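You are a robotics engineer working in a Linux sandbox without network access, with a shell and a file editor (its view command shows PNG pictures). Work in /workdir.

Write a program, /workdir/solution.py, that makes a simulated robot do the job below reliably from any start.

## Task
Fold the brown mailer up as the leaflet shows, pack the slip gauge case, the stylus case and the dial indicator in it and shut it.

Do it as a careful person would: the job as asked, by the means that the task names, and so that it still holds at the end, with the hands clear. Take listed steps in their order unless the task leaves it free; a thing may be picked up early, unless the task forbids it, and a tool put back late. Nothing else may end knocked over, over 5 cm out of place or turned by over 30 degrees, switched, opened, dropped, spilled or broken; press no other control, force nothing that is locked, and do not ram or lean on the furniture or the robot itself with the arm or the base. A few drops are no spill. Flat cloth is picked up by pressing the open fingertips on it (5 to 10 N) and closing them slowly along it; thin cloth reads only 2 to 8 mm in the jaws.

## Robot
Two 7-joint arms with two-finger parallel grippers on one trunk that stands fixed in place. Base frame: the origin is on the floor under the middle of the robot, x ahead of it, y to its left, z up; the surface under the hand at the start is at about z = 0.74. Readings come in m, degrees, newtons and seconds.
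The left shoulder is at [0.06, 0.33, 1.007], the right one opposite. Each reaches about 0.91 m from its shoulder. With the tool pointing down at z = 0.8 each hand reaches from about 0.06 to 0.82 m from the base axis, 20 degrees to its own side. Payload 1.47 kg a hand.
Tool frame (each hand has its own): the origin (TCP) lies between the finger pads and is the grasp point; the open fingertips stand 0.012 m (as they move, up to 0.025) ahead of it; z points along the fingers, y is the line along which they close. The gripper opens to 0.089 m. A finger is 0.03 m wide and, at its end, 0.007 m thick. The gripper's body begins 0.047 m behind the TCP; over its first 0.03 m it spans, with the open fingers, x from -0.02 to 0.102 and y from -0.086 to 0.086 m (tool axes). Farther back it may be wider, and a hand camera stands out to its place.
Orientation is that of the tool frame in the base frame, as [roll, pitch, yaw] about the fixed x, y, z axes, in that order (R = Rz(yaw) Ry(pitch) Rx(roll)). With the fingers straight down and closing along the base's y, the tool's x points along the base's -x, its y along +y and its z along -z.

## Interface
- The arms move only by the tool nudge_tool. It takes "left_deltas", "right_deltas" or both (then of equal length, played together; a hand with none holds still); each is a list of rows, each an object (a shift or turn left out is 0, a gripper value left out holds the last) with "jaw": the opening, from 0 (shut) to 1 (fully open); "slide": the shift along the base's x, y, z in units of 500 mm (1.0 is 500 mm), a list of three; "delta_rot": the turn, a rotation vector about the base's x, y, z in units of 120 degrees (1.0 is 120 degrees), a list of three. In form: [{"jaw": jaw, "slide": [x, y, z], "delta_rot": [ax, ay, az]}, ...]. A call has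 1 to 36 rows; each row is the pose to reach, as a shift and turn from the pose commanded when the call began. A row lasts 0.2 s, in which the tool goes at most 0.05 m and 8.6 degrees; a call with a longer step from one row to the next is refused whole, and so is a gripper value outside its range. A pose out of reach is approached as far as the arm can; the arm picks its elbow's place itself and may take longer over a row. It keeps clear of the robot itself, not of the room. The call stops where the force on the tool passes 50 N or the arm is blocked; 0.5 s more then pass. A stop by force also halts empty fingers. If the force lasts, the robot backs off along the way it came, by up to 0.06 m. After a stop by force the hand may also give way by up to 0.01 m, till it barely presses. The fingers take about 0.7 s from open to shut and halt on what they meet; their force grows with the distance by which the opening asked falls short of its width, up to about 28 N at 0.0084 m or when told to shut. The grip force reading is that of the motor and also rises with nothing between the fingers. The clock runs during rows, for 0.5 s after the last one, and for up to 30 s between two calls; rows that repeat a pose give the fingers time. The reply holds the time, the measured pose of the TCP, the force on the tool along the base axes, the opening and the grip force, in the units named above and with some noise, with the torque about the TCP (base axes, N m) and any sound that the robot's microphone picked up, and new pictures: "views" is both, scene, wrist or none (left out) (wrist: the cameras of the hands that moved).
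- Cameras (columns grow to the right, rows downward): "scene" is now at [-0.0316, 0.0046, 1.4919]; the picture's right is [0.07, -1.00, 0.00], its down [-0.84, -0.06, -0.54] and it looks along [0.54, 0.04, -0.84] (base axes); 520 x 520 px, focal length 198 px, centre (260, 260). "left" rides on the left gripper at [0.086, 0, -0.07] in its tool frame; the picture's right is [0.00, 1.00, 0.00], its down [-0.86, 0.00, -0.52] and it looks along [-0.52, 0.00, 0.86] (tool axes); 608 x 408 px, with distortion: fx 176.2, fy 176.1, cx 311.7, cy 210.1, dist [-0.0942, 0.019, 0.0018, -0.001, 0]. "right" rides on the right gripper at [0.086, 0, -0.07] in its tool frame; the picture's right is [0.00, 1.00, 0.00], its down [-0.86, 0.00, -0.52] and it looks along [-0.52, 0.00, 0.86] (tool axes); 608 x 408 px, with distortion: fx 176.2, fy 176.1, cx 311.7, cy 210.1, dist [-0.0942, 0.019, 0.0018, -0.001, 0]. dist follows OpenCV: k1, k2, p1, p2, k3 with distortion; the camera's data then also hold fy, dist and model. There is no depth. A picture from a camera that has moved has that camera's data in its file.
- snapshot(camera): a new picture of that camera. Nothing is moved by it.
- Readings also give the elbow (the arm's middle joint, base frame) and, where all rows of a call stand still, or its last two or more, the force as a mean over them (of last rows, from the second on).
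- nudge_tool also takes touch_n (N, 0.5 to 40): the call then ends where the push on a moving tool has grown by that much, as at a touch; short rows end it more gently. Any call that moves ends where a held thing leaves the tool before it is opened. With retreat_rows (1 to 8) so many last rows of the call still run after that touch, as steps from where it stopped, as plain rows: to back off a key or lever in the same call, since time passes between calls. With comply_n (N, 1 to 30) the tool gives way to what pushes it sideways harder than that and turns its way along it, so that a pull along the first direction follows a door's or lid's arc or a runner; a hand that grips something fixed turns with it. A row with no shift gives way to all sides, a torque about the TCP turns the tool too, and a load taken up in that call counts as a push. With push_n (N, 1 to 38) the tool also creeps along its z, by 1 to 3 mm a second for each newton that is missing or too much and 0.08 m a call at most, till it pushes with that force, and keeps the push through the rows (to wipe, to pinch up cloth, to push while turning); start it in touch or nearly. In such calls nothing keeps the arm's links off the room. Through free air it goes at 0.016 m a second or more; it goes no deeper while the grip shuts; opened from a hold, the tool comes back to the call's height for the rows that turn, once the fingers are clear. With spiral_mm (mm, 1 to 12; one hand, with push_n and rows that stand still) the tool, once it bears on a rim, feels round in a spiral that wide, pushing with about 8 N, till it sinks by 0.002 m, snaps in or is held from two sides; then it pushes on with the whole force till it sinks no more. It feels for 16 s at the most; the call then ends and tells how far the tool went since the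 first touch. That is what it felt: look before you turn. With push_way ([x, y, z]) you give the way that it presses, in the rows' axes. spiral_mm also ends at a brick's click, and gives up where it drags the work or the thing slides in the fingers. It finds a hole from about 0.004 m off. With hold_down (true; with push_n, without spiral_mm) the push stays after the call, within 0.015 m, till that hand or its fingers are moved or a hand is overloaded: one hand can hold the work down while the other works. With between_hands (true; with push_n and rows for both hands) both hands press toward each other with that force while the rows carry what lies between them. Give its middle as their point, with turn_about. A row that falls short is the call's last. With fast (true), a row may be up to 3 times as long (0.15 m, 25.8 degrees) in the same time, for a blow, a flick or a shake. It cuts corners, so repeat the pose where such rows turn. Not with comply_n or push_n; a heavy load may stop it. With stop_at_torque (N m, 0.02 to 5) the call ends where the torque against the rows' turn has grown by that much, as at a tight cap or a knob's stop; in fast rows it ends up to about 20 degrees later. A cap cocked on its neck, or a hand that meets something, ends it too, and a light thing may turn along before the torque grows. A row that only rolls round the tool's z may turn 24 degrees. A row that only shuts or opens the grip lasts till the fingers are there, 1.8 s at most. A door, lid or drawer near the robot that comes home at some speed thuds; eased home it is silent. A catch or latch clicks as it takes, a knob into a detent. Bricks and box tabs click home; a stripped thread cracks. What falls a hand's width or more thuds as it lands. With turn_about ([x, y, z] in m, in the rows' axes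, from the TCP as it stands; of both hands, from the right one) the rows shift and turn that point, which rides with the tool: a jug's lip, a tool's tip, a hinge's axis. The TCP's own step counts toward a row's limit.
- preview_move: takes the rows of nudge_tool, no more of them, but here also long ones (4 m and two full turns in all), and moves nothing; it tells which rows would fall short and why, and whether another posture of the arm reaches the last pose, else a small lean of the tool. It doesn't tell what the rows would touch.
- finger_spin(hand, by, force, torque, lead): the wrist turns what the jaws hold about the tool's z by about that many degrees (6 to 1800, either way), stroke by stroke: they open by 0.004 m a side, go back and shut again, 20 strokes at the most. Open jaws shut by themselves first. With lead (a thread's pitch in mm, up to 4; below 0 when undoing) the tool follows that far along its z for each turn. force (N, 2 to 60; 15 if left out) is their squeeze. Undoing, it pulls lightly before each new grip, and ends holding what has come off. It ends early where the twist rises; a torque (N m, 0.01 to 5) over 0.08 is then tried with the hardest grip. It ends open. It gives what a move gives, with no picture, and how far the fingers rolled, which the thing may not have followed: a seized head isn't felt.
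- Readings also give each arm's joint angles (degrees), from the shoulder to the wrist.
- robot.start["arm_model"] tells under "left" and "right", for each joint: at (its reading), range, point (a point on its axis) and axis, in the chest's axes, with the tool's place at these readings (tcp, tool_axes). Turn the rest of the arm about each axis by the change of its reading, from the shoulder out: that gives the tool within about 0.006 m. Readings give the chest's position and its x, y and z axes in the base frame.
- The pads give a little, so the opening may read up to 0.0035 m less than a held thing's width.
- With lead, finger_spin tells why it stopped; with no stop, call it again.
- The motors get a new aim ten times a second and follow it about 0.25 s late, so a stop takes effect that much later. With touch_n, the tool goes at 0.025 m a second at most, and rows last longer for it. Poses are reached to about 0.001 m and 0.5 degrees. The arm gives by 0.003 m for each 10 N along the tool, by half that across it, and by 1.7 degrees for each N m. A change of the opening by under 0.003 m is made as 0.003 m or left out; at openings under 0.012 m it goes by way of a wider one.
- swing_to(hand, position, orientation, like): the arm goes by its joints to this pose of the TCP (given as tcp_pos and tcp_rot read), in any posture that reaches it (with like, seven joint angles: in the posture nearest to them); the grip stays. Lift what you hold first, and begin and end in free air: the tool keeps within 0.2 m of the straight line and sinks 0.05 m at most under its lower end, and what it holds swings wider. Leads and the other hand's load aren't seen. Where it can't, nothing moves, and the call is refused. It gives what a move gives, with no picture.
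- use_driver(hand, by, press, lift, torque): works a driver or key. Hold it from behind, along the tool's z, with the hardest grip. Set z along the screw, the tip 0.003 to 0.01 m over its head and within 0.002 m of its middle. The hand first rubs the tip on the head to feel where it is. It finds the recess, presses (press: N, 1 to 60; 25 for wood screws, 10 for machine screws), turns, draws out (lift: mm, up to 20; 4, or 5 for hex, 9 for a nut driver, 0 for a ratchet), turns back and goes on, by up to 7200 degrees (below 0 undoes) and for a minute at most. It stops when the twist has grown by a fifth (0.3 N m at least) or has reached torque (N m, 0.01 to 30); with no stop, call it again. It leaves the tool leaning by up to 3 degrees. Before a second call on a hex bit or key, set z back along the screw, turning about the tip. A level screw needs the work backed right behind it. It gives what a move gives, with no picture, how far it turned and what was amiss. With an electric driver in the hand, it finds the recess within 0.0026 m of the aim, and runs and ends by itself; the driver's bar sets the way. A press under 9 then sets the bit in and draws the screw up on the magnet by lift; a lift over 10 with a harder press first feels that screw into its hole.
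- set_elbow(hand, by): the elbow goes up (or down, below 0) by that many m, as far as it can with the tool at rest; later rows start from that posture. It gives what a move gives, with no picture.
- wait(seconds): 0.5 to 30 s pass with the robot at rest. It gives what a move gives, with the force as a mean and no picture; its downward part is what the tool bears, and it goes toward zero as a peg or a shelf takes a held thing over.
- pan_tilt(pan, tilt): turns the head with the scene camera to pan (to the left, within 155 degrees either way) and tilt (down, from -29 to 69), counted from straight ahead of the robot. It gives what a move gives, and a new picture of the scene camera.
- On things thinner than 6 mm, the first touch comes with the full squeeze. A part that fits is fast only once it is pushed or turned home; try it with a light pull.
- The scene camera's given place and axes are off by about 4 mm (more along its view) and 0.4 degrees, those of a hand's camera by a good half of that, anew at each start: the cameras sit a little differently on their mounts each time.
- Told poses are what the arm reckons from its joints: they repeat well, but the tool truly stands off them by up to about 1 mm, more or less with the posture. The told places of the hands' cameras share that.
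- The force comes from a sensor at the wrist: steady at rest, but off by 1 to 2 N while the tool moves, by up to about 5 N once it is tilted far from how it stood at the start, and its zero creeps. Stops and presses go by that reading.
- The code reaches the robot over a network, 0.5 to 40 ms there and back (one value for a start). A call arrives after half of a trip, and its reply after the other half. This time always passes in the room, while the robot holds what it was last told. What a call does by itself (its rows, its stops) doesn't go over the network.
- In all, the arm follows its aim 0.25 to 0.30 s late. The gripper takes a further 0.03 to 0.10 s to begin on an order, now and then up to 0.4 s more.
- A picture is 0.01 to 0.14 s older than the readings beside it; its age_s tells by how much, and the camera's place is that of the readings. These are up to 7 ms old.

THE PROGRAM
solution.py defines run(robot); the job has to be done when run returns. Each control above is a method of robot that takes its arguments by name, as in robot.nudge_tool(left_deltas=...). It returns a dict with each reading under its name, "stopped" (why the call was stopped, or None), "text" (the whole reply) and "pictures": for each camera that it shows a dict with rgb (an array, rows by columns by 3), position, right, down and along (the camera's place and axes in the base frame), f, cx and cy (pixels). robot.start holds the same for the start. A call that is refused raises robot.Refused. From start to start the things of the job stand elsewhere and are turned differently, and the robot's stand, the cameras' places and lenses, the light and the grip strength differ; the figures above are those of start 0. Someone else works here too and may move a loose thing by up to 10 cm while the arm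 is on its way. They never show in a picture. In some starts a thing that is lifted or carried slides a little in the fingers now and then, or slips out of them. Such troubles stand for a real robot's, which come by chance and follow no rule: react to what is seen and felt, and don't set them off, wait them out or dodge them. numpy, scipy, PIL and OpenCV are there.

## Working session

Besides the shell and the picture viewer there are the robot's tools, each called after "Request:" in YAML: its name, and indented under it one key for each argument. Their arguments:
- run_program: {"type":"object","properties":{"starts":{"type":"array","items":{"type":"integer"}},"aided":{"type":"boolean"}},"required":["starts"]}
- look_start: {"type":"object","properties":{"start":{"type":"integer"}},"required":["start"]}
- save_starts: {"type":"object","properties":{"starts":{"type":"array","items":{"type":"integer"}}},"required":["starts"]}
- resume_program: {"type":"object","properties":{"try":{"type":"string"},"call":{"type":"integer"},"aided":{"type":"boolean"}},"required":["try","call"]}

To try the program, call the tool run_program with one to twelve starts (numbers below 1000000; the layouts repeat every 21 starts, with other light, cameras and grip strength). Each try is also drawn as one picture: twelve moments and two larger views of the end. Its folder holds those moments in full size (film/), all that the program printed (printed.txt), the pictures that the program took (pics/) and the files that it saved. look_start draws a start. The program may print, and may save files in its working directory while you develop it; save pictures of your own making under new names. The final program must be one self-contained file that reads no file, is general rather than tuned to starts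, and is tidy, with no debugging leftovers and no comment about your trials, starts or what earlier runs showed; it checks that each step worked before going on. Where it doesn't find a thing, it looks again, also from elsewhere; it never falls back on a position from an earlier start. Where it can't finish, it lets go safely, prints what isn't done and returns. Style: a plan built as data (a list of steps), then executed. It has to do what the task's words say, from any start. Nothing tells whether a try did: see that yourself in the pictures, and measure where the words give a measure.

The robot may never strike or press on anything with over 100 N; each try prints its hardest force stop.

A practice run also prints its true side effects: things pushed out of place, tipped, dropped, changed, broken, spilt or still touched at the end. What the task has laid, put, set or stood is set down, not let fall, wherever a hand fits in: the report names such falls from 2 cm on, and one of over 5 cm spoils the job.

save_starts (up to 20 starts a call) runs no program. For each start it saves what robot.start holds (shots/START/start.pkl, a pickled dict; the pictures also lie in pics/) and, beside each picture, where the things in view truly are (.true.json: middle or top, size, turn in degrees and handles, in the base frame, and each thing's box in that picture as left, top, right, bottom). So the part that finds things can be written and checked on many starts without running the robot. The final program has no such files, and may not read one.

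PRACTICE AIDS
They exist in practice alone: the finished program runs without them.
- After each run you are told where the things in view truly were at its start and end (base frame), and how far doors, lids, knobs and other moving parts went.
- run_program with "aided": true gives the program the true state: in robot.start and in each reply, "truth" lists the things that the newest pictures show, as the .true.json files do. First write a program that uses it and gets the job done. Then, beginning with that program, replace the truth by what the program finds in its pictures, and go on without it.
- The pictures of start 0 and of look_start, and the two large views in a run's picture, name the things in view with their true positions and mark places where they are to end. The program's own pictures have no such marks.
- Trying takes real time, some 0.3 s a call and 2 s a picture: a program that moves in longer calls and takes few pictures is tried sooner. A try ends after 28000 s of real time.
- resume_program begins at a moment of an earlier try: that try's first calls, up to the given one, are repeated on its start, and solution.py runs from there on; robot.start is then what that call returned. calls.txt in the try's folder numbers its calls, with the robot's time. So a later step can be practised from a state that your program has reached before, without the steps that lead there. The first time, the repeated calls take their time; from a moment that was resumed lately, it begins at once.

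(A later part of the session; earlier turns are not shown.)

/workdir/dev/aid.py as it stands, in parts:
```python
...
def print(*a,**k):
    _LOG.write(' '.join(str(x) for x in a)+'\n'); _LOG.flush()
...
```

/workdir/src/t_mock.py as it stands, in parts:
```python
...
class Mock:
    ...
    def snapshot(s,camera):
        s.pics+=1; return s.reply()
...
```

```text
truly, at the end (base frame, m): brown mailer right wall top middle [0.484, -0.104, 0.806], turned to 91.3 degrees (shut 90.0, open 0.0); brown mailer left wall top middle [0.484, 0.086, 0.806], turned to 92.4 degrees (shut 90.0, open 0.0); brown mailer right lid wing middle [0.484, -0.097, 0.78], turned to 88.0 degrees (shut 90.0, open 0.0); brown mailer left lid wing middle [0.485, 0.078, 0.78], turned to 89.1 degrees (shut 90.0, open 0.0); brown mailer right outer wall middle [0.484, -0.108, 0.774], turned to 89.6 degrees (shut 90.0, open 0.0); brown mailer left outer wall middle [0.484, 0.089, 0.774], turned to 89.6 degrees (shut 90.0, open 0.0); brown mailer right inner wall middle [0.484, -0.101, 0.774], turned to 89.0 degrees (shut 90.0, open 0.0); brown mailer left inner wall middle [0.484, 0.082, 0.774], turned to 87.0 degrees (shut 90.0, open 0.0); brown mailer lid middle [0.484, -0.009, 0.804], turned to 91.0 degrees (shut 90.0, open 0.0); brown mailer front wall middle [0.422, -0.009, 0.774], turned to 89.2 degrees (shut 90.0, open 0.0); brown mailer tuck flap middle [0.425, -0.009, 0.773], turned to 88.6 degrees (shut 90.0, open 0.0); brown mailer back wall middle [0.545, -0.009, 0.774], turned to 91.2 degrees (shut 90.0, open 0.0)
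truly, parts that move: brown mailer right front ear turns from 90 (shut) to 0 (open) degrees: -0 at the start, -0.1 to 172 on the way, 89.5 at the end; brown mailer front wall turns from 90 (shut) to 0 (open) degrees: 0 at the start, 0 to 133.9 on the way, 89.2 at the end; brown mailer left back ear turns from 90 (shut) to 0 (open) degrees: 0 at the start, -6.1 to 172 on the way, 89.6 at the end; brown mailer left lid wing turns from 90 (shut) to 0 (open) degrees: 0 at the start, -5.1 to 91 on the way, 89.1 at the end; brown mailer right outer wall turns from 90 (shut) to 0 (open) degrees: 0 at the start, 0 to 90.5 on the way, 89.6 at the end; brown mailer right wall top turns from 90 (shut) to 0 (open) degrees: 0 at the start, 0 to 98.2 on the way, 91.3 at the end; brown mailer left wall top turns from 90 (shut) to 0 (open) degrees: 0 at the start, -0.7 to 99.1 on the way, 92.4 at the end; brown mailer left inner wall turns from 90 (shut) to 0 (open) degrees: 0 at the start, 0 to 109 on the way, 87 at the end
The mailer is folded, packed and shut.

start 205: the program ran to its end; ended at 629 s after 352 calls; force stops 0; side effects: none; picture: runs/059_start205/film.png
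truly, at the start (base frame, m): brown mailer middle [0.472, -0.034, 0.741], turned -62.0 degrees; slip gauge case middle [0.474, -0.425, 0.749], turned -122.0 degrees; brown mailer inside top [0.475, -0.032, 0.743], turned -62.0 degrees; stylus case middle [0.718, -0.181, 0.748], turned -82.0 degrees; dial indicator middle [0.566, 0.279, 0.748], turned -180.0 degrees; brown mailer left wall top middle [0.393, 0.113, 0.741], turned to 0.0 degrees (shut 90.0, open 0.0); brown mailer left back ear middle [0.496, 0.118, 0.741], turned to 0.0 degrees (shut 90.0, open 0.0); brown mailer left outer wall middle [0.41, 0.082, 0.741], turned to 0.0 degrees (shut 90.0, open 0.0); brown mailer left inner wall middle [0.377, 0.144, 0.741], turned to 0.0 degrees (shut 90.0, open 0.0); brown mailer right front ear middle [0.448, -0.186, 0.741], turned to -0.0 degrees (shut 90.0, open 0.0); brown mailer right inner wall middle [0.567, -0.212, 0.741], turned to 0.0 degrees (shut 90.0, open 0.0); brown mailer right wall top middle [0.551, -0.181, 0.741], turned to 0.0 degrees (shut 90.0, open 0.0); brown mailer left lid wing middle [0.585, 0.153, 0.741], turned to 0.0 degrees (shut 90.0, open 0.0); brown mailer right outer wall middle [0.534, -0.149, 0.741], turned to 0.0 degrees (shut 90.0, open 0.0); brown mailer left front ear middle [0.332, 0.03, 0.741], turned to -0.0 degrees (shut 90.0, open 0.0); brown mailer back wall middle [0.555, 0.011, 0.741], turned to -0.0 degrees (shut 90.0, open 0.0)
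truly, at the end (base frame, m): brown mailer left wall top middle [0.502, 0.085, 0.806], turned to 92.2 degrees (shut 90.0, open 0.0); brown mailer right wall top middle [0.5, -0.105, 0.806], turned to 90.8 degrees (shut 90.0, open 0.0); brown mailer left lid wing middle [0.502, 0.078, 0.78], turned to 89.1 degrees (shut 90.0, open 0.0); brown mailer right lid wing middle [0.5, -0.097, 0.78], turned to 89.1 degrees (shut 90.0, open 0.0); brown mailer left outer wall middle [0.502, 0.089, 0.774], turned to 89.6 degrees (shut 90.0, open 0.0); brown mailer right outer wall middle [0.5, -0.108, 0.774], turned to 89.6 degrees (shut 90.0, open 0.0); brown mailer left inner wall middle [0.502, 0.082, 0.774], turned to 87.2 degrees (shut 90.0, open 0.0); brown mailer right inner wall middle [0.5, -0.101, 0.774], turned to 88.6 degrees (shut 90.0, open 0.0); brown mailer lid middle [0.501, -0.01, 0.804], turned to 91.0 degrees (shut 90.0, open 0.0); brown mailer front wall middle [0.439, -0.009, 0.774], turned to 89.2 degrees (shut 90.0, open 0.0); brown mailer tuck flap middle [0.442, -0.009, 0.773], turned to 88.6 degrees (shut 90.0, open 0.0); brown mailer back wall middle [0.562, -0.011, 0.774], turned to 91.2 degrees (shut 90.0, open 0.0)
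truly, parts that move: brown mailer left wall top turns from 90 (shut) to 0 (open) degrees: 0 at the start, -0.7 to 98.4 on the way, 92.2 at the end; brown mailer left back ear turns from 90 (shut) to 0 (open) degrees: 0 at the start, -6.1 to 172 on the way, 89.6 at the end; brown mailer left outer wall turns from 90 (shut) to 0 (open) degrees: 0 at the start, -0.2 to 90.4 on the way, 89.6 at the end; brown mailer left inner wall turns from 90 (shut) to 0 (open) degrees: 0 at the start, 0 to 108.6 on the way, 87.2 at the end; brown mailer right front ear turns from 90 (shut) to 0 (open) degrees: -0 at the start, -1.2 to 172 on the way, 89.8 at the end; brown mailer right inner wall turns from 90 (shut) to 0 (open) degrees: 0 at the start, 0 to 103.7 on the way, 88.6 at the end; brown mailer right wall top turns from 90 (shut) to 0 (open) degrees: 0 at the start, 0 to 98 on the way, 90.8 at the end; brown mailer left lid wing turns from 90 (shut) to 0 (open) degrees: 0 at the start, -4.7 to 90.9 on the way, 89.1 at the end
Could not pack the slip gauge case: the slip gauge case slipped out of the fingers.
The mailer is folded, packed and shut.

start 206: the program ran to its end; ended at 609 s after 344 calls; force stops 0; side effects: none; picture: runs/059_start206/film.png
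truly, at the start (base frame, m): brown mailer middle [0.558, -0.029, 0.741], turned -78.0 degrees; slip gauge case middle [0.476, -0.322, 0.749], turned 85.0 degrees; brown mailer inside top [0.562, -0.028, 0.743], turned -78.0 degrees; stylus case middle [0.712, -0.361, 0.748], turned -52.0 degrees; dial indicator middle [0.614, 0.32, 0.748], turned 42.0 degrees; brown mailer right front ear middle [0.493, -0.168, 0.741], turned to -0.0 degrees (shut 90.0, open 0.0); brown mailer right inner wall middle [0.6, -0.226, 0.741], turned to 0.0 degrees (shut 90.0, open 0.0); brown mailer right wall top middle [0.593, -0.192, 0.741], turned to 0.0 degrees (shut 90.0, open 0.0); brown mailer left front ear middle [0.442, 0.072, 0.741], turned to -0.0 degrees (shut 90.0, open 0.0); brown mailer right outer wall middle [0.586, -0.157, 0.741], turned to 0.0 degrees (shut 90.0, open 0.0); brown mailer left outer wall middle [0.531, 0.1, 0.741], turned to 0.0 degrees (shut 90.0, open 0.0); brown mailer left wall top middle [0.523, 0.135, 0.741], turned to 0.0 degrees (shut 90.0, open 0.0); brown mailer left inner wall middle [0.516, 0.169, 0.741], turned to 0.0 degrees (shut 90.0, open 0.0); brown mailer front wall middle [0.466, -0.048, 0.741], turned to 0.0 degrees (shut 90.0, open 0.0); brown mailer left back ear middle [0.623, 0.111, 0.741], turned to 0.0 degrees (shut 90.0, open 0.0); brown mailer right back ear middle [0.674, -0.129, 0.741], turned to 0.0 degrees (shut 90.0, open 0.0)
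truly, at the end (base frame, m): brown mailer right wall top middle [0.492, -0.105, 0.806], turned to 93.2 degrees (shut 90.0, open 0.0); brown mailer left wall top middle [0.492, 0.085, 0.806], turned to 92.6 degrees (shut 90.0, open 0.0); brown mailer right lid wing middle [0.493, -0.098, 0.78], turned to 88.0 degrees (shut 90.0, open 0.0); brown mailer left lid wing middle [0.492, 0.077, 0.78], turned to 89.1 degrees (shut 90.0, open 0.0); brown mailer right outer wall middle [0.492, -0.109, 0.774], turned to 89.6 degrees (shut 90.0, open 0.0); brown mailer left outer wall middle [0.492, 0.088, 0.774], turned to 89.6 degrees (shut 90.0, open 0.0); brown mailer right inner wall middle [0.492, -0.102, 0.774], turned to 87.2 degrees (shut 90.0, open 0.0); brown mailer left inner wall middle [0.492, 0.081, 0.774], turned to 86.8 degrees (shut 90.0, open 0.0); brown mailer lid middle [0.492, -0.01, 0.804], turned to 91.0 degrees (shut 90.0, open 0.0); brown mailer front wall middle [0.43, -0.01, 0.774], turned to 89.2 degrees (shut 90.0, open 0.0); brown mailer tuck flap middle [0.433, -0.01, 0.773], turned to 88.6 degrees (shut 90.0, open 0.0); brown mailer back wall middle [0.553, -0.01, 0.774], turned to 91.2 degrees (shut 90.0, open 0.0)
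truly, parts that move: brown mailer right front ear turns from 90 (shut) to 0 (open) degrees: -0 at the start, -0 to 172 on the way, 89.5 at the end; brown mailer right inner wall turns from 90 (shut) to 0 (open) degrees: 0 at the start, 0 to 109.4 on the way, 87.2 at the end; brown mailer right wall top turns from 90 (shut) to 0 (open) degrees: 0 at the start, 0 to 98.4 on the way, 93.2 at the end; brown mailer left front ear turns from 90 (shut) to 0 (open) degrees: -0 at the start, -0 to 172 on the way, 89.5 at the end; brown mailer right outer wall turns from 90 (shut) to 0 (open) degrees: 0 at the start, 0 to 90.4 on the way, 89.6 at the end; brown mailer left outer wall turns from 90 (shut) to 0 (open) degrees: 0 at the start, -0.1 to 90.4 on the way, 89.6 at the end; brown mailer left wall top turns from 90 (shut) to 0 (open) degrees: 0 at the start, -0.7 to 99.2 on the way, 92.6 at the end; brown mailer left inner wall turns from 90 (shut) to 0 (open) degrees: 0 at the start, 0 to 108 on the way, 86.8 at the end
Could not pack the dial indicator: the dial indicator slipped out of the fingers.
The mailer is folded, packed and shut.

start 207: the program ran to its end; ended at 726 s after 409 calls; force stops 0; side effects: none; picture: runs/059_start207/film.png
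truly, at the start (base frame, m): brown mailer middle [0.676, 0.031, 0.741], turned 91.0 degrees; slip gauge case middle [0.567, -0.349, 0.749], turned -31.0 degrees; brown mailer inside top [0.672, 0.031, 0.743], turned 91.0 degrees; stylus case middle [0.521, -0.255, 0.748], turned -136.0 degrees; dial indicator middle [0.644, 0.37, 0.748], turned 126.0 degrees; brown mailer right lid wing middle [0.486, 0.138, 0.741], turned to 0.0 degrees (shut 90.0, open 0.0); brown mailer lid middle [0.489, 0.027, 0.741], turned to -0.0 degrees (shut 90.0, open 0.0); brown mailer tuck flap middle [0.401, 0.025, 0.741], turned to -0.0 degrees (shut 90.0, open 0.0); brown mailer right back ear middle [0.58, 0.152, 0.741], turned to 0.0 degrees (shut 90.0, open 0.0); brown mailer back wall middle [0.582, 0.029, 0.741], turned to -0.0 degrees (shut 90.0, open 0.0); brown mailer left lid wing middle [0.491, -0.084, 0.741], turned to 0.0 degrees (shut 90.0, open 0.0); brown mailer right outer wall middle [0.673, 0.162, 0.741], turned to 0.0 degrees (shut 90.0, open 0.0); brown mailer right wall top middle [0.672, 0.198, 0.741], turned to 0.0 degrees (shut 90.0, open 0.0); brown mailer right inner wall middle [0.671, 0.233, 0.741], turned to 0.0 degrees (shut 90.0, open 0.0); brown mailer left back ear middle [0.586, -0.093, 0.741], turned to 0.0 degrees (shut 90.0, open 0.0); brown mailer left inner wall middle [0.68, -0.171, 0.741], turned to 0.0 degrees (shut 90.0, open 0.0)
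truly, at the end (base frame, m): brown mailer left wall top middle [0.495, 0.085, 0.806], turned to 90.8 degrees (shut 90.0, open 0.0); brown mailer right wall top middle [0.495, -0.106, 0.806], turned to 92.5 degrees (shut 90.0, open 0.0); brown mailer left lid wing middle [0.496, 0.077, 0.78], turned to 89.1 degrees (shut 90.0, open 0.0); brown mailer right lid wing middle [0.496, -0.098, 0.78], turned to 88.5 degrees (shut 90.0, open 0.0); brown mailer left outer wall middle [0.495, 0.088, 0.774], turned to 89.6 degrees (shut 90.0, open 0.0); brown mailer right outer wall middle [0.495, -0.109, 0.774], turned to 89.6 degrees (shut 90.0, open 0.0); brown mailer left inner wall middle [0.495, 0.081, 0.774], turned to 88.5 degrees (shut 90.0, open 0.0); brown mailer right inner wall middle [0.495, -0.102, 0.774], turned to 87.4 degrees (shut 90.0, open 0.0); brown mailer lid middle [0.496, -0.01, 0.804], turned to 91.0 degrees (shut 90.0, open 0.0); brown mailer front wall middle [0.433, -0.01, 0.774], turned to 89.2 degrees (shut 90.0, open 0.0); brown mailer tuck flap middle [0.436, -0.01, 0.773], turned to 88.6 degrees (shut 90.0, open 0.0); brown mailer back wall middle [0.556, -0.01, 0.774], turned to 91.2 degrees (shut 90.0, open 0.0)
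truly, parts that move: brown mailer right lid wing turns from 90 (shut) to 0 (open) degrees: 0 at the start, -4.7 to 90.8 on the way, 88.5 at the end; brown mailer lid turns from 90 (shut) to 0 (open) degrees: -0 at the start, -2.9 to 91 on the way, 91 at the end; brown mailer tuck flap turns from 90 (shut) to 0 (open) degrees: -0 at the start, -0.1 to 121.6 on the way, 88.6 at the end; brown mailer right back ear turns from 90 (shut) to 0 (open) degrees: 0 at the start, -6 to 172 on the way, 89.5 at the end; brown mailer back wall turns from 90 (shut) to 0 (open) degrees: -0 at the start, -0 to 91.2 on the way, 91.2 at the end; brown mailer left lid wing turns from 90 (shut) to 0 (open) degrees: 0 at the start, -5 to 90.7 on the way, 89.1 at the end; brown mailer right outer wall turns from 90 (shut) to 0 (open) degrees: 0 at the start, 0 to 90.4 on the way, 89.6 at the end; brown mailer right wall top turns from 90 (shut) to 0 (open) degrees: 0 at the start, 0 to 98.4 on the way, 92.5 at the end
Could not pack the slip gauge case: the slip gauge case slipped out of the fingers.
Could not pack the slip gauge case: the slip gauge case slipped out of the fingers.
The mailer is folded, packed and shut.

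start 208: the program ran to its end; ended at 591 s after 331 calls; force stops 0; side effects: none; picture: runs/059_start208/film.png
truly, at the start (base frame, m): brown mailer middle [0.468, 0.047, 0.741], turned -113.0 degrees; slip gauge case middle [0.515, -0.344, 0.749], turned -144.0 degrees; brown mailer inside top [0.472, 0.045, 0.743], turned -113.0 degrees; stylus case middle [0.626, -0.238, 0.748], turned -114.0 degrees; dial indicator middle [0.599, 0.403, 0.748], turned 37.0 degrees; brown mailer left wall top middle [0.534, 0.2, 0.741], turned to 0.0 degrees (shut 90.0, open 0.0); brown mailer left outer wall middle [0.52, 0.167, 0.741], turned to 0.0 degrees (shut 90.0, open 0.0); brown mailer left inner wall middle [0.548, 0.233, 0.741], turned to 0.0 degrees (shut 90.0, open 0.0); brown mailer left front ear middle [0.431, 0.196, 0.741], turned to -0.0 degrees (shut 90.0, open 0.0); brown mailer right back ear middle [0.505, -0.102, 0.741], turned to 0.0 degrees (shut 90.0, open 0.0); brown mailer right lid wing middle [0.597, -0.129, 0.741], turned to 0.0 degrees (shut 90.0, open 0.0); brown mailer right inner wall middle [0.389, -0.139, 0.741], turned to 0.0 degrees (shut 90.0, open 0.0); brown mailer right wall top middle [0.403, -0.106, 0.741], turned to 0.0 degrees (shut 90.0, open 0.0); brown mailer left back ear middle [0.602, 0.123, 0.741], turned to 0.0 degrees (shut 90.0, open 0.0); brown mailer right outer wall middle [0.417, -0.073, 0.741], turned to 0.0 degrees (shut 90.0, open 0.0); brown mailer front wall middle [0.382, 0.084, 0.741], turned to 0.0 degrees (shut 90.0, open 0.0)
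truly, at the end (base frame, m): brown mailer left wall top middle [0.504, 0.085, 0.806], turned to 90.9 degrees (shut 90.0, open 0.0); brown mailer right wall top middle [0.497, -0.105, 0.806], turned to 91.1 degrees (shut 90.0, open 0.0); brown mailer left lid wing middle [0.504, 0.077, 0.78], turned to 89.1 degrees (shut 90.0, open 0.0); brown mailer right lid wing middle [0.498, -0.097, 0.78], turned to 89.1 degrees (shut 90.0, open 0.0); brown mailer right outer wall middle [0.497, -0.108, 0.774], turned to 89.6 degrees (shut 90.0, open 0.0); brown mailer left outer wall middle [0.504, 0.088, 0.774], turned to 89.6 degrees (shut 90.0, open 0.0); brown mailer left inner wall middle [0.504, 0.081, 0.774], turned to 88.5 degrees (shut 90.0, open 0.0); brown mailer right inner wall middle [0.498, -0.101, 0.774], turned to 88.3 degrees (shut 90.0, open 0.0); brown mailer lid middle [0.501, -0.01, 0.804], turned to 91.0 degrees (shut 90.0, open 0.0); brown mailer front wall middle [0.439, -0.008, 0.774], turned to 89.2 degrees (shut 90.0, open 0.0); brown mailer tuck flap middle [0.442, -0.008, 0.773], turned to 88.6 degrees (shut 90.0, open 0.0); brown mailer back wall middle [0.562, -0.012, 0.774], turned to 91.2 degrees (shut 90.0, open 0.0)
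truly, parts that move: brown mailer left wall top turns from 90 (shut) to 0 (open) degrees: 0 at the start, -0.7 to 98.7 on the way, 90.9 at the end; brown mailer left outer wall turns from 90 (shut) to 0 (open) degrees: 0 at the start, -0.2 to 90.4 on the way, 89.6 at the end; brown mailer left inner wall turns from 90 (shut) to 0 (open) degrees: 0 at the start, 0 to 106.3 on the way, 88.5 at the end; brown mailer left front ear turns from 90 (shut) to 0 (open) degrees: -0 at the start, -0.5 to 172 on the way, 89.5 at the end; brown mailer right back ear turns from 90 (shut) to 0 (open) degrees: 0 at the start, -6.5 to 172 on the way, 89.6 at the end; brown mailer right lid wing turns from 90 (shut) to 0 (open) degrees: 0 at the start, -4.8 to 90.8 on the way, 89.1 at the end; brown mailer right inner wall turns from 90 (shut) to 0 (open) degrees: 0 at the start, -0.1 to 102.8 on the way, 88.3 at the end; brown mailer right wall top turns from 90 (shut) to 0 (open) degrees: 0 at the start, 0 to 97.5 on the way, 91.1 at the end
The mailer is folded, packed and shut.

start 209: the program ran to its end; ended at 407 s after 240 calls; force stops 0; side effects: none; picture: runs/059_start209/film.png
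truly, at the start (base frame, m): brown mailer middle [0.605, -0.089, 0.741], turned 54.0 degrees; slip gauge case middle [0.407, -0.362, 0.749], turned -168.0 degrees; brown mailer inside top [0.602, -0.087, 0.743], turned 54.0 degrees; stylus case middle [0.589, -0.384, 0.748], turned 68.0 degrees; dial indicator middle [0.439, 0.321, 0.748], turned -124.0 degrees; brown mailer right lid wing middle [0.52, 0.111, 0.741], turned to 0.0 degrees (shut 90.0, open 0.0); brown mailer lid middle [0.454, 0.021, 0.741], turned to -0.0 degrees (shut 90.0, open 0.0); brown mailer right back ear middle [0.602, 0.065, 0.741], turned to 0.0 degrees (shut 90.0, open 0.0); brown mailer tuck flap middle [0.383, 0.074, 0.741], turned to -0.0 degrees (shut 90.0, open 0.0); brown mailer back wall middle [0.529, -0.033, 0.741], turned to -0.0 degrees (shut 90.0, open 0.0); brown mailer left inner wall middle [0.485, -0.252, 0.741], turned to 0.0 degrees (shut 90.0, open 0.0); brown mailer right outer wall middle [0.682, 0.017, 0.741], turned to 0.0 degrees (shut 90.0, open 0.0); brown mailer left lid wing middle [0.388, -0.068, 0.741], turned to 0.0 degrees (shut 90.0, open 0.0); brown mailer left wall top middle [0.506, -0.224, 0.741], turned to 0.0 degrees (shut 90.0, open 0.0); brown mailer right wall top middle [0.703, 0.046, 0.741], turned to 0.0 degrees (shut 90.0, open 0.0); brown mailer left outer wall middle [0.527, -0.195, 0.741], turned to 0.0 degrees (shut 90.0, open 0.0)
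truly, at the end (base frame, m): brown mailer middle [0.493, -0.012, 0.741], turned -90.0 degrees; slip gauge case middle [0.426, -0.482, 0.749], turned -64.0 degrees; brown mailer inside top [0.497, -0.012, 0.743], turned -90.0 degrees; stylus case middle [0.575, -0.481, 0.748], turned 125.0 degrees; dial indicator middle [0.463, 0.46, 0.748], turned 143.0 degrees; brown mailer right lid wing middle [0.576, -0.123, 0.865], turned to -1.2 degrees (shut 90.0, open 0.0); brown mailer right inner wall middle [0.493, -0.139, 0.812], turned to 63.5 degrees (shut 90.0, open 0.0); brown mailer left lid wing middle [0.576, 0.1, 0.865], turned to -1.3 degrees (shut 90.0, open 0.0); brown mailer tuck flap middle [0.588, -0.012, 0.953], turned to 0.0 degrees (shut 90.0, open 0.0); brown mailer right front ear middle [0.445, -0.107, 0.781], turned to 90.8 degrees (shut 90.0, open 0.0); brown mailer left front ear middle [0.445, 0.083, 0.781], turned to 89.3 degrees (shut 90.0, open 0.0); brown mailer lid middle [0.575, -0.012, 0.865], turned to 2.7 degrees (shut 90.0, open 0.0); brown mailer right back ear middle [0.534, -0.108, 0.777], turned to 88.2 degrees (shut 90.0, open 0.0); brown mailer left back ear middle [0.533, 0.083, 0.777], turned to 89.2 degrees (shut 90.0, open 0.0); brown mailer right outer wall middle [0.493, -0.135, 0.762], turned to 39.9 degrees (shut 90.0, open 0.0); brown mailer front wall middle [0.419, -0.012, 0.771], turned to 67.5 degrees (shut 90.0, open 0.0)
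truly, parts that move: brown mailer right lid wing turns from 90 (shut) to 0 (open) degrees: 0 at the start, -5.2 to 13.4 on the way, -1.2 at the end; brown mailer lid turns from 90 (shut) to 0 (open) degrees: -0 at the start, -3.1 to 7.3 on the way, 2.7 at the end; brown mailer right back ear turns from 90 (shut) to 0 (open) degrees: 0 at the start, -6.1 to 172 on the way, 88.2 at the end; brown mailer tuck flap turns from 90 (shut) to 0 (open) degrees: -0 at the start, -0 to -0 on the way, 0 at the end; brown mailer back wall turns from 90 (shut) to 0 (open) degrees: -0 at the start, -0 to 89.7 on the way, 79.1 at the end; brown mailer left inner wall turns from 90 (shut) to 0 (open) degrees: 0 at the start, 0 to 2.9 on the way, 0.5 at the end; brown mailer right outer wall turns from 90 (shut) to 0 (open) degrees: 0 at the start, -0.4 to 90.4 on the way, 39.9 at the end; brown mailer left lid wing turns from 90 (shut) to 0 (open) degrees: 0 at the start, -5.4 to 1.1 on the way, -1.3 at the end
Could not make room and slide the blank to the work place: the slip gauge case slipped out of the fingers.
Could not click the right tabs home: the tabs of the right wall do not click home.
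Not done: click the right tabs home; take hold of the right wall; let go of the left ears; roll the left wall over its ears; click the left tabs home; let go of the right wall; bring the elbows up; pack the slip gauge case; pack the stylus case; pack the dial indicator; take hold of the wings; fold the wings in; take hold of the tuck flap; fold the tuck flap; shut the lid; make sure that the lid stays shut.

start 210: the program ran to its end; ended at 565 s after 320 calls; force stops 0; side effects: none; picture: runs/059_start210/film.png
truly, at the start (base frame, m): brown mailer middle [0.456, -0.012, 0.741], turned -80.0 degrees; slip gauge case middle [0.395, -0.264, 0.749], turned -12.0 degrees; brown mailer inside top [0.46, -0.012, 0.743], turned -80.0 degrees; stylus case middle [0.587, -0.245, 0.748], turned 27.0 degrees; dial indicator middle [0.487, 0.352, 0.748], turned 144.0 degrees; brown mailer right inner wall middle [0.492, -0.211, 0.741], turned to 0.0 degrees (shut 90.0, open 0.0); brown mailer left wall top middle [0.426, 0.152, 0.741], turned to 0.0 degrees (shut 90.0, open 0.0); brown mailer left inner wall middle [0.42, 0.187, 0.741], turned to 0.0 degrees (shut 90.0, open 0.0); brown mailer left outer wall middle [0.432, 0.117, 0.741], turned to 0.0 degrees (shut 90.0, open 0.0); brown mailer right wall top middle [0.485, -0.176, 0.741], turned to 0.0 degrees (shut 90.0, open 0.0); brown mailer left back ear middle [0.525, 0.125, 0.741], turned to 0.0 degrees (shut 90.0, open 0.0); brown mailer right outer wall middle [0.479, -0.141, 0.741], turned to 0.0 degrees (shut 90.0, open 0.0); brown mailer right back ear middle [0.569, -0.116, 0.741], turned to 0.0 degrees (shut 90.0, open 0.0); brown mailer left front ear middle [0.343, 0.092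, 0.741], turned to -0.0 degrees (shut 90.0, open 0.0); brown mailer right lid wing middle [0.66, -0.088, 0.741], turned to 0.0 degrees (shut 90.0, open 0.0); brown mailer right front ear middle [0.386, -0.149, 0.741], turned to -0.0 degrees (shut 90.0, open 0.0)
truly, at the end (base frame, m): brown mailer left wall top middle [0.498, 0.085, 0.806], turned to 92.1 degrees (shut 90.0, open 0.0); brown mailer right wall top middle [0.498, -0.105, 0.806], turned to 91.3 degrees (shut 90.0, open 0.0); brown mailer left lid wing middle [0.499, 0.078, 0.78], turned to 89.1 degrees (shut 90.0, open 0.0); brown mailer right lid wing middle [0.498, -0.097, 0.78], turned to 88.7 degrees (shut 90.0, open 0.0); brown mailer left outer wall middle [0.498, 0.089, 0.774], turned to 89.6 degrees (shut 90.0, open 0.0); brown mailer right outer wall middle [0.498, -0.108, 0.774], turned to 89.6 degrees (shut 90.0, open 0.0); brown mailer left inner wall middle [0.498, 0.082, 0.774], turned to 87.3 degrees (shut 90.0, open 0.0); brown mailer right inner wall middle [0.498, -0.101, 0.774], turned to 88.4 degrees (shut 90.0, open 0.0); brown mailer lid middle [0.499, -0.01, 0.804], turned to 91.0 degrees (shut 90.0, open 0.0); brown mailer front wall middle [0.436, -0.01, 0.774], turned to 89.2 degrees (shut 90.0, open 0.0); brown mailer tuck flap middle [0.439, -0.01, 0.773], turned to 88.6 degrees (shut 90.0, open 0.0); brown mailer back wall middle [0.559, -0.01, 0.774], turned to 91.2 degrees (shut 90.0, open 0.0)
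truly, parts that move: brown mailer right inner wall turns from 90 (shut) to 0 (open) degrees: 0 at the start, 0 to 109.4 on the way, 88.4 at the end; brown mailer left wall top turns from 90 (shut) to 0 (open) degrees: 0 at the start, -0.7 to 98.4 on the way, 92.1 at the end; brown mailer left inner wall turns from 90 (shut) to 0 (open) degrees: 0 at the start, 0 to 104.4 on the way, 87.3 at the end; brown mailer left outer wall turns from 90 (shut) to 0 (open) degrees: 0 at the start, 0 to 90.4 on the way, 89.6 at the end; brown mailer right wall top turns from 90 (shut) to 0 (open) degrees: 0 at the start, 0 to 98.2 on the way, 91.3 at the end; brown mailer left back ear turns from 90 (shut) to 0 (open) degrees: 0 at the start, -6.5 to 172 on the way, 89.6 at the end; brown mailer right outer wall turns from 90 (shut) to 0 (open) degrees: 0 at the start, -0.1 to 90.5 on the way, 89.6 at the end; brown mailer right back ear turns from 90 (shut) to 0 (open) degrees: 0 at the start, -6.5 to 172 on the way, 89.6 at the end
The mailer is folded, packed and shut.
```

```bash
cd /workdir/runs/059_start209 && ls . film && ls pics | tail -12 && cat printed.txt && wc calls.txt && tail -50 calls.txt | cut -c1-260
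```

```text
.:
calls.txt
film
film.png
pics
printed.txt
solution.py

film:
00_0s.png
01_19s.png
02_38s.png
03_71s.png
04_98s.png
05_125s.png
06_149s.png
07_185s.png
08_231s.png
09_294s.png
10_346s.png
11_407s.png
212_left.json
212_left.png
213_right.json
213_right.png
229_left.json
229_left.png
230_right.json
230_right.png
235_left.json
235_left.png
248_right.json
248_right.png
Could not make room and slide the blank to the work place: the slip gauge case slipped out of the fingers.
Could not click the right tabs home: the tabs of the right wall do not click home.
Not done: click the right tabs home; take hold of the right wall; let go of the left ears; roll the left wall over its ears; click the left tabs home; let go of the right wall; bring the elbows up; pack the slip gauge case; pack the stylus case; pack the dial indicator; take hold of the wings; fold the wings in; take hold of the tuck flap; fold the tuck flap; shut the lid; make sure that the lid stays shut.
 240  960 5228 calls.txt
191 329.5 s nudge_tool
192 331.9 s nudge_tool
193 334.8 s nudge_tool
194 334.9 s snapshot
195 334.9 s snapshot
196 338.5 s nudge_tool
197 339.8 s nudge_tool
198 340.6 s nudge_tool
199 341.6 s nudge_tool
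200 341.6 s snapshot
201 343.1 s nudge_tool
202 344.4 s nudge_tool
203 345.6 s nudge_tool
204 347.7 s nudge_tool
205 351.0 s nudge_tool
206 352.0 s nudge_tool
207 353.0 s nudge_tool
208 353.9 s nudge_tool
209 354.9 s nudge_tool
210 357.0 s nudge_tool
211 359.8 s nudge_tool
212 359.8 s snapshot
213 361.0 s nudge_tool
214 362.6 s nudge_tool
215 366.2 s swing_to
216 368.9 s nudge_tool
217 369.9 s nudge_tool
218 370.9 s nudge_tool
219 371.8 s nudge_tool
220 374.6 s nudge_tool
221 379.9 s nudge_tool
222 382.3 s nudge_tool
223 386.5 s nudge_tool
224 388.1 s nudge_tool
225 389.7 s nudge_tool
226 390.3 s nudge_tool
227 391.0 s nudge_tool
228 392.8 s nudge_tool
229 393.8 s nudge_tool
230 394.9 s nudge_tool
231 396.7 s nudge_tool
232 397.6 s nudge_tool
233 399.0 s nudge_tool
234 400.8 s nudge_tool
235 401.7 s nudge_tool
236 403.1 s nudge_tool
237 404.1 s nudge_tool
238 405.2 s nudge_tool
239 406.2 s nudge_tool
240 407.0 s nudge_tool
```

View /workdir/runs/059_start209/film.png

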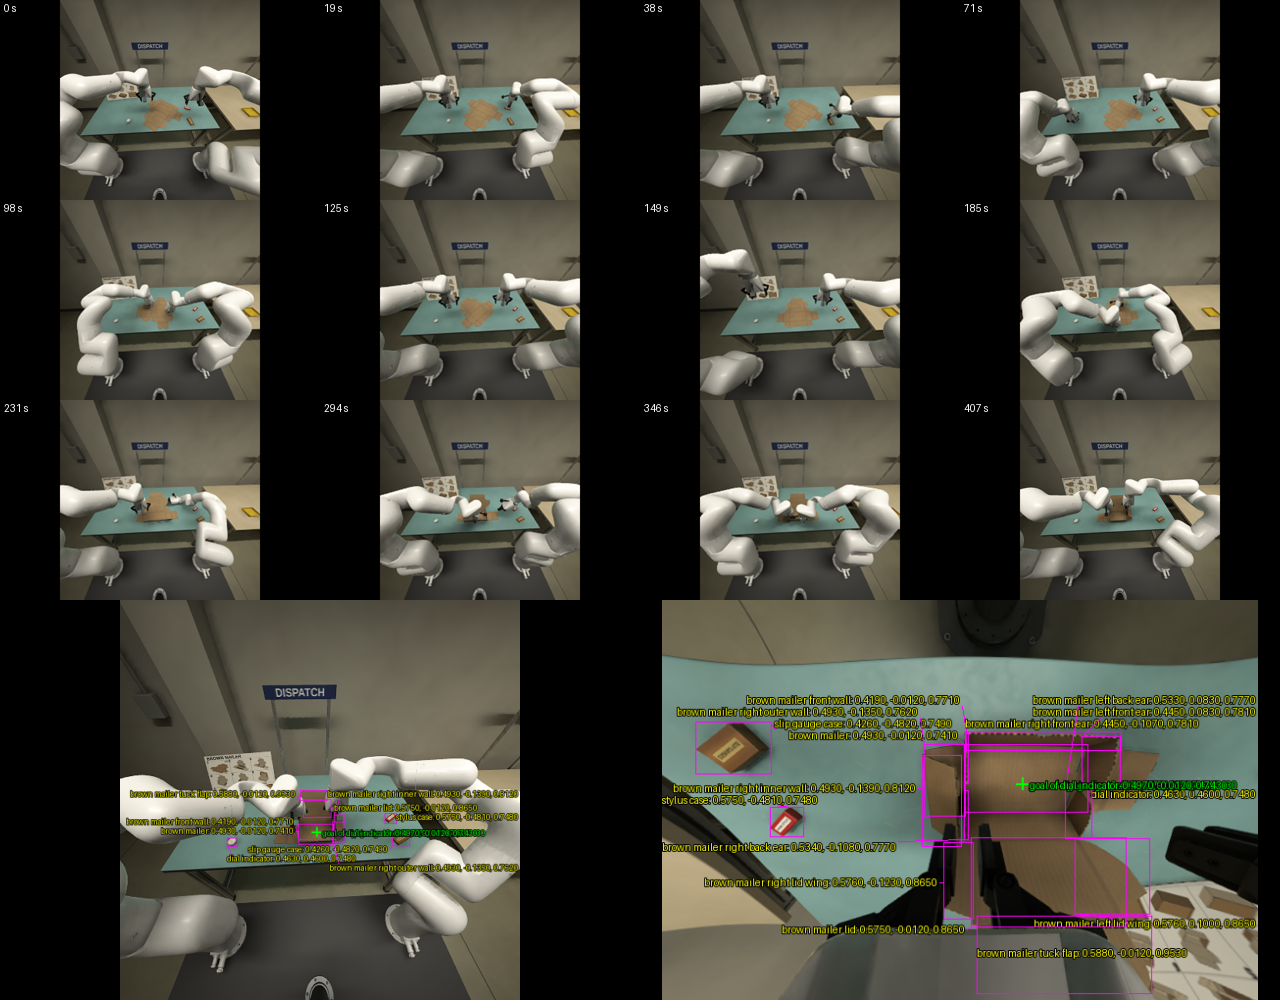

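```bash
cd /workdir/src && cat z_dev.py && grep -n '#D$' *.py | cut -c1-200 && cat f_run.py
```

```text
# ---- development only
import time, pickle, base64, zlib, traceback
np.set_printoptions(precision=2, suppress=True, linewidth=200)
_LOG = open('log.txt', 'w'); _T0 = time.time(); _TRUTH = {}; _CALLS = [0]
RESUME = None
STOP_AT = None
def dbg(*a):
    _LOG.write(' '.join(str(x) for x in a) + '\n'); _LOG.flush()
def _things(rep):
    return {x['name']: x for x in rep.get('truth') or []}
class Spy:
    def __init__(s, robot):
        s._r = robot; s.Refused = robot.Refused; s.start = dict(robot.start); s.truth = _things(robot.start)
        if RESUME: s.start.update(RESUME['model']); _CALLS[0] = RESUME['call']
    def __getattr__(s, name):
        def call(**k):
            _CALLS[0] += 1
            r = getattr(s._r, name)(**k)
            if r.get('truth'): s.truth = _things(r); _TRUTH.update(s.truth)
            if name == 'snapshot' and r.get('truth'): open('truths.txt', 'a').write(repr((_CALLS[0], k['camera'], r['truth'])) + '\n')
            try: _trace(name, r, s.truth)
            except Exception: pass
            return r
        return call
def _trace(name, r, th):
    g = lambda n: '-' if n not in th else ','.join(f'{x * 1000:.0f}' for x in th[n]['centre']) + f";{th[n]['yaw']:.0f}" + (f"t{th[n]['tilt']}" if th[n]['tilt'] else '')
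    h = lambda k: ','.join(f'{x * 1000:.0f}' for x in r[k + '_tcp_pos']) + ' F' + ','.join(f'{x:.0f}' for x in r[k + '_contact_force'])
    if name != 'snapshot': open('trace.txt', 'a').write(f"{_CALLS[0]} {name[:5]} t{r['t']:.1f} B{g('brown mailer')} L{h('left')} R{h('right')} | " + ' '.join(g(n) for n in ITEMS) + '\n')
def truth_item(j, name, inbox=False):
    t = j.arms.robot.truth.get(name)
    if not t: return None
    c = np.array(t['centre']) * 1000; yaw = t['yaw']
    if ITEMS[name].stem: c = c + [-13 * sin(yaw), 13 * cos(yaw), 0]; yaw -= 90
    if inbox: return carry(np.linalg.inv(lying(j.place)), c).round(), round(wrapped(yaw - j.place[2])), t['tilt']
    return np.array([*c[:2], wrapped(yaw)]).round()
def st(*a, **k):
    try: _st(*a, **k)
    except Exception: dbg('st failed', traceback.format_exc()[-200:])
def _st(j, tag, q=False, look=False):
    a = j.arms; rep = a.last; th = a.robot.truth; m = th.get('brown mailer')
    ab = lambda n: ''.join(w[0] for w in n.split()[2:]) if 'lid' != n[13:] else 'lid'
    f = lambda v, d=0: ','.join(f'{x:.{int(d)}f}' for x in v)
    out = [] if look else [f"{h[0].upper()}({f(j.tip(h))})F({f(j.axes.T @ a.force(h))})w{a.opening(h):.0f}" + (f"q[{f(a.joints(h))}]" if q else '') for h in HANDS]
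    if look: out = [f"P({f(j.place, 1)})", ' '.join(f"{k}~{j.folds[k]:.0f}" for k in ('front wall', 'back wall', 'lid') if j.folds[k])]
    box = f"B({f(carry(np.linalg.inv(lying(j.place)), np.array(m['centre']) * 1000), look)};{wrapped(m['yaw'] - j.place[2]):.0f})" + (f"t{m['tilt']}" if m['tilt'] else '') if m else ''
    known = lambda n, t: abs(t['now'] - j.folds.get(n[13:].replace('lid wing', 'wing').replace('tuck flap', 'tuck'), 0)) < 2.5 and not (look and n[13:] in ('front wall', 'back wall') and t['now'] > 3)
    heard = ' '.join(l for l in rep['text'].split('\n') if l.startswith('heard'))
    dbg(f"{tag} t{rep['t']:.0f}", *out, box, ' '.join(f"{ab(n)}={t['now']:.0f}" for n, t in sorted(th.items()) if 'now' in t and not known(n, t)), heard)
def fine(j, hand='left', names=('front wall', 'back wall')):
    th = j.arms.robot.truth; m = th.get('brown mailer')
    dbg('   fine', j.tip(hand).round(1), (j.axes.T @ j.arms.force(hand)).round(1), round(j.arms.opening(hand), 1), [th.get('brown mailer ' + n, {}).get('now') for n in names], m and carry(np.linalg.inv(lying(j.place)), np.array(m['centre']) * 1000).round(1))
def skip(j, index, words):
    if RESUME and index < RESUME['index']: return True
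    if RESUME and index == RESUME['index']:
        s = RESUME['job']
        for k in ('place', 'site', 'folds', 'lying', 'slid'): setattr(j, k, s[k])
        if s['chart']: j.chart = Chart.__new__(Chart); j.chart.__dict__.update(s['chart'])
        j.eyes.casts.update(s['casts']); j.eyes.mounts.update(s['mounts']); j.arms.goal = s['goal']; j.arms.clicks = s['clicks']; j.arms.last = {**s['last'], **j.arms.last}
    if STOP_AT is not None and index >= STOP_AT: return True
    s = {k: getattr(j, k) for k in ('place', 'site', 'folds', 'lying', 'slid')}
    s.update(chart=j.chart and j.chart.__dict__, casts=j.eyes.casts, mounts=j.eyes.mounts, goal=j.arms.goal, clicks=j.arms.clicks, last={k: v for k, v in j.arms.last.items() if k not in ('pictures', 'truth')})
    state = dict(index=index, call=_CALLS[0], job=s, model={k: j.arms.robot.start[k] for k in ('arm_model', 'chest axes', 'chest position')})
    open('states.txt', 'a').write(f"{index} {_CALLS[0]} {base64.b64encode(zlib.compress(pickle.dumps(state))).decode()}\n")
    dbg(f"== {index} {words} call {_CALLS[0]} t{j.arms.last['t']:.0f} real {time.time() - _T0:.0f}")
    return False
def failed(j):
    dbg('FAILED', traceback.format_exc()[-700:])
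    if j.place is not None: st(j, 'failed', True)
    j.eyes.views('scene', *HANDS)
_run = run
def run(robot):
    try: _run(Spy(robot))
    except Exception: dbg(traceback.format_exc()[-1500:]); raise
    dbg('END real', round(time.time() - _T0))
c_arms.py:138:            dbg('NOTE swing refused', hand, posture)  #D
c_arms.py:143:        dbg('SWING', hand, posture, like.round(), self.joints(hand), self.last['t'], self.last['stopped'])  #D
c_arms.py:173:                dbg('STOP', stopped) if 'as much' not in stopped else None  #D
c_arms.py:196:        dbg('  astray', hand, (here - p).round(1), round(askew, 1), round(give, 1), self.last['t']) if astray and not pushing and miss + askew > 3 else None  #D
d_vision.py:248:    dbg('  inbox', place.round(), round(score, 2))  #D
e_job.py:106:            dbg('  fit', len(group), values.round(1), doubt.round(1), agree, against)  #D
e_job.py:121:        st(self, 'looked', look=True)  #D
e_job.py:129:        dbg('  items', {n[:4]: None if p is None else p.round() for n, p in found.items()})  #D
e_job.py:156:        st(self, 'surveyed', look=True)  #D
e_job.py:167:        dbg('site', self.site, self.chart.front, (~self.chart.free(carry(lying(self.site), needed))).sum())  #D
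e_job.py:220:        st(self, 'parked')  #D
e_job.py:241:        st(self, 'stroked', True)  #D
e_job.py:255:            st(self, 'seen', look=True)  #D
e_job.py:277:        dbg('mounts', [self.eyes.mounts[hand].round(1).tolist() for hand in HANDS])  #D
e_job.py:297:            st(self, 'push')  #D
e_job.py:314:        st(self, 'ready', True)  #D
e_job.py:318:            st(self, 'arc')  #D
e_job.py:321:            st(self, 'arc')  #D
e_job.py:326:        st(self, 'over')  #D
e_job.py:345:        st(self, 'pinched', True)  #D
e_job.py:349:        st(self, 'brought', True)  #D
e_job.py:372:            st(self, 'beside', True)  #D
e_job.py:375:            st(self, 'under')  #D
e_job.py:379:            st(self, 'hold', True)  #D
e_job.py:381:            st(self, 'eased')  #D
e_job.py:391:        st(self, 'hold', True)  #D
e_job.py:393:        st(self, 'bent', True)  #D
e_job.py:419:        st(self, 'backed', True)  #D
e_job.py:421:        st(self, 'squeezed'); dbg(self.arms.opening(hand), self.arms.last[hand + '_gripper_force'])  #D
e_job.py:456:        st(self, 'astride', True); fine(self)  #D
e_job.py:461:        fine(self)  #D
e_job.py:464:            fine(self)  #D
e_job.py:470:        fine(self)  #D
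e_job.py:504:        st(self, 'beside', True)  #D
e_job.py:509:        st(self, 'level')  #D
e_job.py:511:        st(self, 'risen', True)  #D
e_job.py:513:        st(self, 'roll110')  #D
e_job.py:515:        st(self, 'deep', True)  #D
e_job.py:517:        st(self, 'closed')  #D
e_job.py:528:            st(self, 'pressed')  #D
e_job.py:536:        st(self, 'side held', True)  #D
e_job.py:565:            dbg('  hover', name, place.round(), None if seen is None else seen.round(1), truth_item(self, name), self.arms.joints(hand).round())  #D
e_job.py:577:                st(self, 'gripped')  #D
e_job.py:602:        st(self, 'set')  #D
e_job.py:621:        st(self, 'inside', True)  #D
e_job.py:630:                st(self, 'shoved')  #D
e_job.py:643:        st(self, 'drawn')  #D
e_job.py:662:            dbg('  packed', name, truth_item(self, name, True))  #D
e_job.py:703:        st(self, 'over', True)  #D
e_job.py:706:        st(self, 'bitten', True)  #D
e_job.py:708:        st(self, 'pinched', True)  #D
e_job.py:720:        dbg('NOTE skew', skew)  #D
e_job.py:724:        st(self, 'tilted', True)  #D
e_job.py:740:        st(self, 'astride', True)  #D
e_job.py:757:        st(self, 'straddled', True)  #D
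e_job.py:761:            st(self, 'folded', True)  #D
e_job.py:773:        st(self, 'held', True)  #D
e_job.py:775:        st(self, 'tucked', True)  #D
e_job.py:777:        st(self, 'entered', True)  #D
e_job.py:779:        st(self, 'turned', True)  #D
e_job.py:782:        st(self, 'pressed')  #D
e_job.py:797:            st(self, 'felt'); dbg('NOTE lid', height, self.folds['lid'])  #D
f_run.py:12:            failed(job)  #D
f_run.py:17:            dbg('FAILED', traceback.format_exc()[-300:])  #D
f_run.py:25:        if skip(job, index, step.words): continue  #D


def perform(job, step):
    """Does the step, letting go and starting afresh after a trouble; tells whether it is done."""
    for attempt in range(step.tries):
        try:
            if attempt:
                job.elbows_up()
            step.method(job, *step.arguments)
            return True
        except (Trouble, job.arms.robot.Refused) as trouble:
            failed(job)  #D
            print(f'Could not {step.words}: {trouble}.')
        try:
            job.let_go()
        except (Trouble, job.arms.robot.Refused) as trouble:
            dbg('FAILED', traceback.format_exc()[-300:])  #D
            print(f'Could not take the hands away: {trouble}.')
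    return False


def run(robot):
    job = Job(robot)
    for index, step in enumerate(PLAN):
        if skip(job, index, step.words): continue  #D
        if not perform(job, step):
            print('Not done:', '; '.join(later.words for later in PLAN[index:]) + '.')
            return
    print('The mailer is folded, packed and shut.')
```

```bash
cd /workdir && cat > solution.py <<'E'
import numpy as np
def run(robot):
    r = robot.start
    print({k: v for k, v in r.items() if k.startswith(('left', 'right', 't')) and k not in ('truth','text')})
    print(r['text'][-300:])
    for c in ('scene', 'left', 'right'):
        r = robot.snapshot(camera=c)
        for t in r['truth']:
            if 'mailer' in t['name']: print(c, t['name'][13:], t['centre'], t.get('now'), t['yaw'], t['tilt'])
E
```

```text
(no output)
```

Request:
resume_program:
  try: "059_start209"
  call: 224
  aided: true

```text
start 209: the program crashed; ended at 388 s after 1 calls; force stops 0; side effects: gauge mailer left front ear is still touched; gauge mailer left back ear is still touched; picture: runs/060_start209/film.png
truly, at the start (base frame, m): brown mailer middle [0.605, -0.089, 0.741], turned 54.0 degrees; slip gauge case middle [0.407, -0.362, 0.749], turned -168.0 degrees; brown mailer inside top [0.602, -0.087, 0.743], turned 54.0 degrees; stylus case middle [0.589, -0.384, 0.748], turned 68.0 degrees; dial indicator middle [0.439, 0.321, 0.748], turned -124.0 degrees; brown mailer right lid wing middle [0.52, 0.111, 0.741], turned to 0.0 degrees (shut 90.0, open 0.0); brown mailer lid middle [0.454, 0.021, 0.741], turned to -0.0 degrees (shut 90.0, open 0.0); brown mailer right back ear middle [0.602, 0.065, 0.741], turned to 0.0 degrees (shut 90.0, open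 0.0); brown mailer tuck flap middle [0.383, 0.074, 0.741], turned to -0.0 degrees (shut 90.0, open 0.0); brown mailer back wall middle [0.529, -0.033, 0.741], turned to -0.0 degrees (shut 90.0, open 0.0); brown mailer left inner wall middle [0.485, -0.252, 0.741], turned to 0.0 degrees (shut 90.0, open 0.0); brown mailer right outer wall middle [0.682, 0.017, 0.741], turned to 0.0 degrees (shut 90.0, open 0.0); brown mailer left lid wing middle [0.388, -0.068, 0.741], turned to 0.0 degrees (shut 90.0, open 0.0); brown mailer left wall top middle [0.506, -0.224, 0.741], turned to 0.0 degrees (shut 90.0, open 0.0); brown mailer right wall top middle [0.703, 0.046, 0.741], turned to 0.0 degrees (shut 90.0, open 0.0); brown mailer left outer wall middle [0.527, -0.195, 0.741], turned to 0.0 degrees (shut 90.0, open 0.0)
truly, at the end (base frame, m): brown mailer middle [0.493, -0.01, 0.742], turned -90.0 degrees; slip gauge case middle [0.426, -0.482, 0.749], turned -64.0 degrees; brown mailer inside top [0.497, -0.01, 0.743], turned -90.0 degrees; stylus case middle [0.575, -0.481, 0.748], turned 125.0 degrees; dial indicator middle [0.463, 0.46, 0.748], turned 143.0 degrees; brown mailer left front ear middle [0.459, 0.085, 0.773], turned to 89.7 degrees (shut 90.0, open 0.0); brown mailer right inner wall middle [0.493, -0.117, 0.813], turned to 69.5 degrees (shut 90.0, open 0.0); brown mailer left back ear middle [0.532, 0.085, 0.777], turned to 89.7 degrees (shut 90.0, open 0.0); brown mailer left outer wall middle [0.493, 0.121, 0.742], turned to 0.5 degrees (shut 90.0, open 0.0); brown mailer right wall top middle [0.493, -0.146, 0.798], turned to 35.0 degrees (shut 90.0, open 0.0); brown mailer left wall top middle [0.493, 0.157, 0.743], turned to 0.5 degrees (shut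 90.0, open 0.0); brown mailer right front ear middle [0.459, -0.105, 0.773], turned to 89.5 degrees (shut 90.0, open 0.0); brown mailer right outer wall middle [0.493, -0.127, 0.768], turned to 54.2 degrees (shut 90.0, open 0.0); brown mailer right back ear middle [0.532, -0.106, 0.777], turned to 88.2 degrees (shut 90.0, open 0.0); brown mailer right lid wing middle [0.57, -0.121, 0.867], turned to -1.3 degrees (shut 90.0, open 0.0); brown mailer front wall middle [0.431, -0.01, 0.774], turned to 89.3 degrees (shut 90.0, open 0.0)
truly, parts that move: brown mailer right lid wing turns from 90 (shut) to 0 (open) degrees: 0 at the start, -5.2 to 13.4 on the way, -1.3 at the end; brown mailer lid turns from 90 (shut) to 0 (open) degrees: -0 at the start, -3.1 to 7.3 on the way, 2.6 at the end; brown mailer right back ear turns from 90 (shut) to 0 (open) degrees: 0 at the start, -6.1 to 172 on the way, 88.2 at the end; brown mailer tuck flap turns from 90 (shut) to 0 (open) degrees: -0 at the start, -0 to -0 on the way, 0 at the end; brown mailer back wall turns from 90 (shut) to 0 (open) degrees: -0 at the start, -0 to 89.7 on the way, 79.8 at the end; brown mailer left inner wall turns from 90 (shut) to 0 (open) degrees: 0 at the start, 0 to 2.9 on the way, 0.5 at the end; brown mailer right outer wall turns from 90 (shut) to 0 (open) degrees: 0 at the start, -0.4 to 90.4 on the way, 54.2 at the end; brown mailer left lid wing turns from 90 (shut) to 0 (open) degrees: 0 at the start, -5.4 to 1.1 on the way, -1.3 at the end
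{'t': 388.1, 'left_tcp_pos': [0.4859, 0.085, 0.7737], 'left_tcp_rot': [179.8, 17.9, 180.0], 'left_contact_force': [-0.1, 0.4, 0.2], 'left_ft_torque': [-0.04, 0.03, -0.02], 'left_gripper_width': 0.0032, 'left_gripper_force': 25.1, 'left_joint angles': [4.9, 20.3, 23.7, 132.9, -54.3, 19.8, -103.6], 'left_elbow': [0.2039, 0.296, 1.2649], 'right_tcp_pos': [0.4758, -0.1056, 0.8508], 'right_tcp_rot': [179.5, -0.1, 179.9], 'right_contact_force': [0.4, 0.0, -0.1], 'right_ft_torque': [-0.01, 0.06, 0.0], 'right_gripper_width': 0.0265, 'right_gripper_force': 0.0, 'right_joint angles': [-45.1, 43.1, 81.7, 122.4, -49.9, 61.3, -116.8], 'right_elbow': [0.2421, -0.4393, 1.2157], "right joints allow a turn about the tool's z of": [320.0, -70.0]}
ngles: [-45.1, 43.1, 81.7, 122.4, -49.9, 61.3, -116.8]
right_elbow: [0.2421, -0.4393, 1.2157]
right joints allow a turn about the tool's z of: [320.0, -70.0]
chest position: [0.0, -0.0, 1.0071]
chest axes: [[1.0, 0.0, -0.0001], [0.0, 1.0, 0.0001], [0.0001, -0.0001, 1.0]]
head pan, tilt: [-3.2, 44.3]
scene  [0.493, -0.01, 0.742] None -90.0 0
Traceback (most recent call last):
  File "solution.py", line 9, in run
    if 'mailer' in t['name']: print(c, t['name'][13:], t['centre'], t.get('now'), t['yaw'], t['tilt'])
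                                                       ~^^^^^^^^^^
KeyError: 'centre'
```

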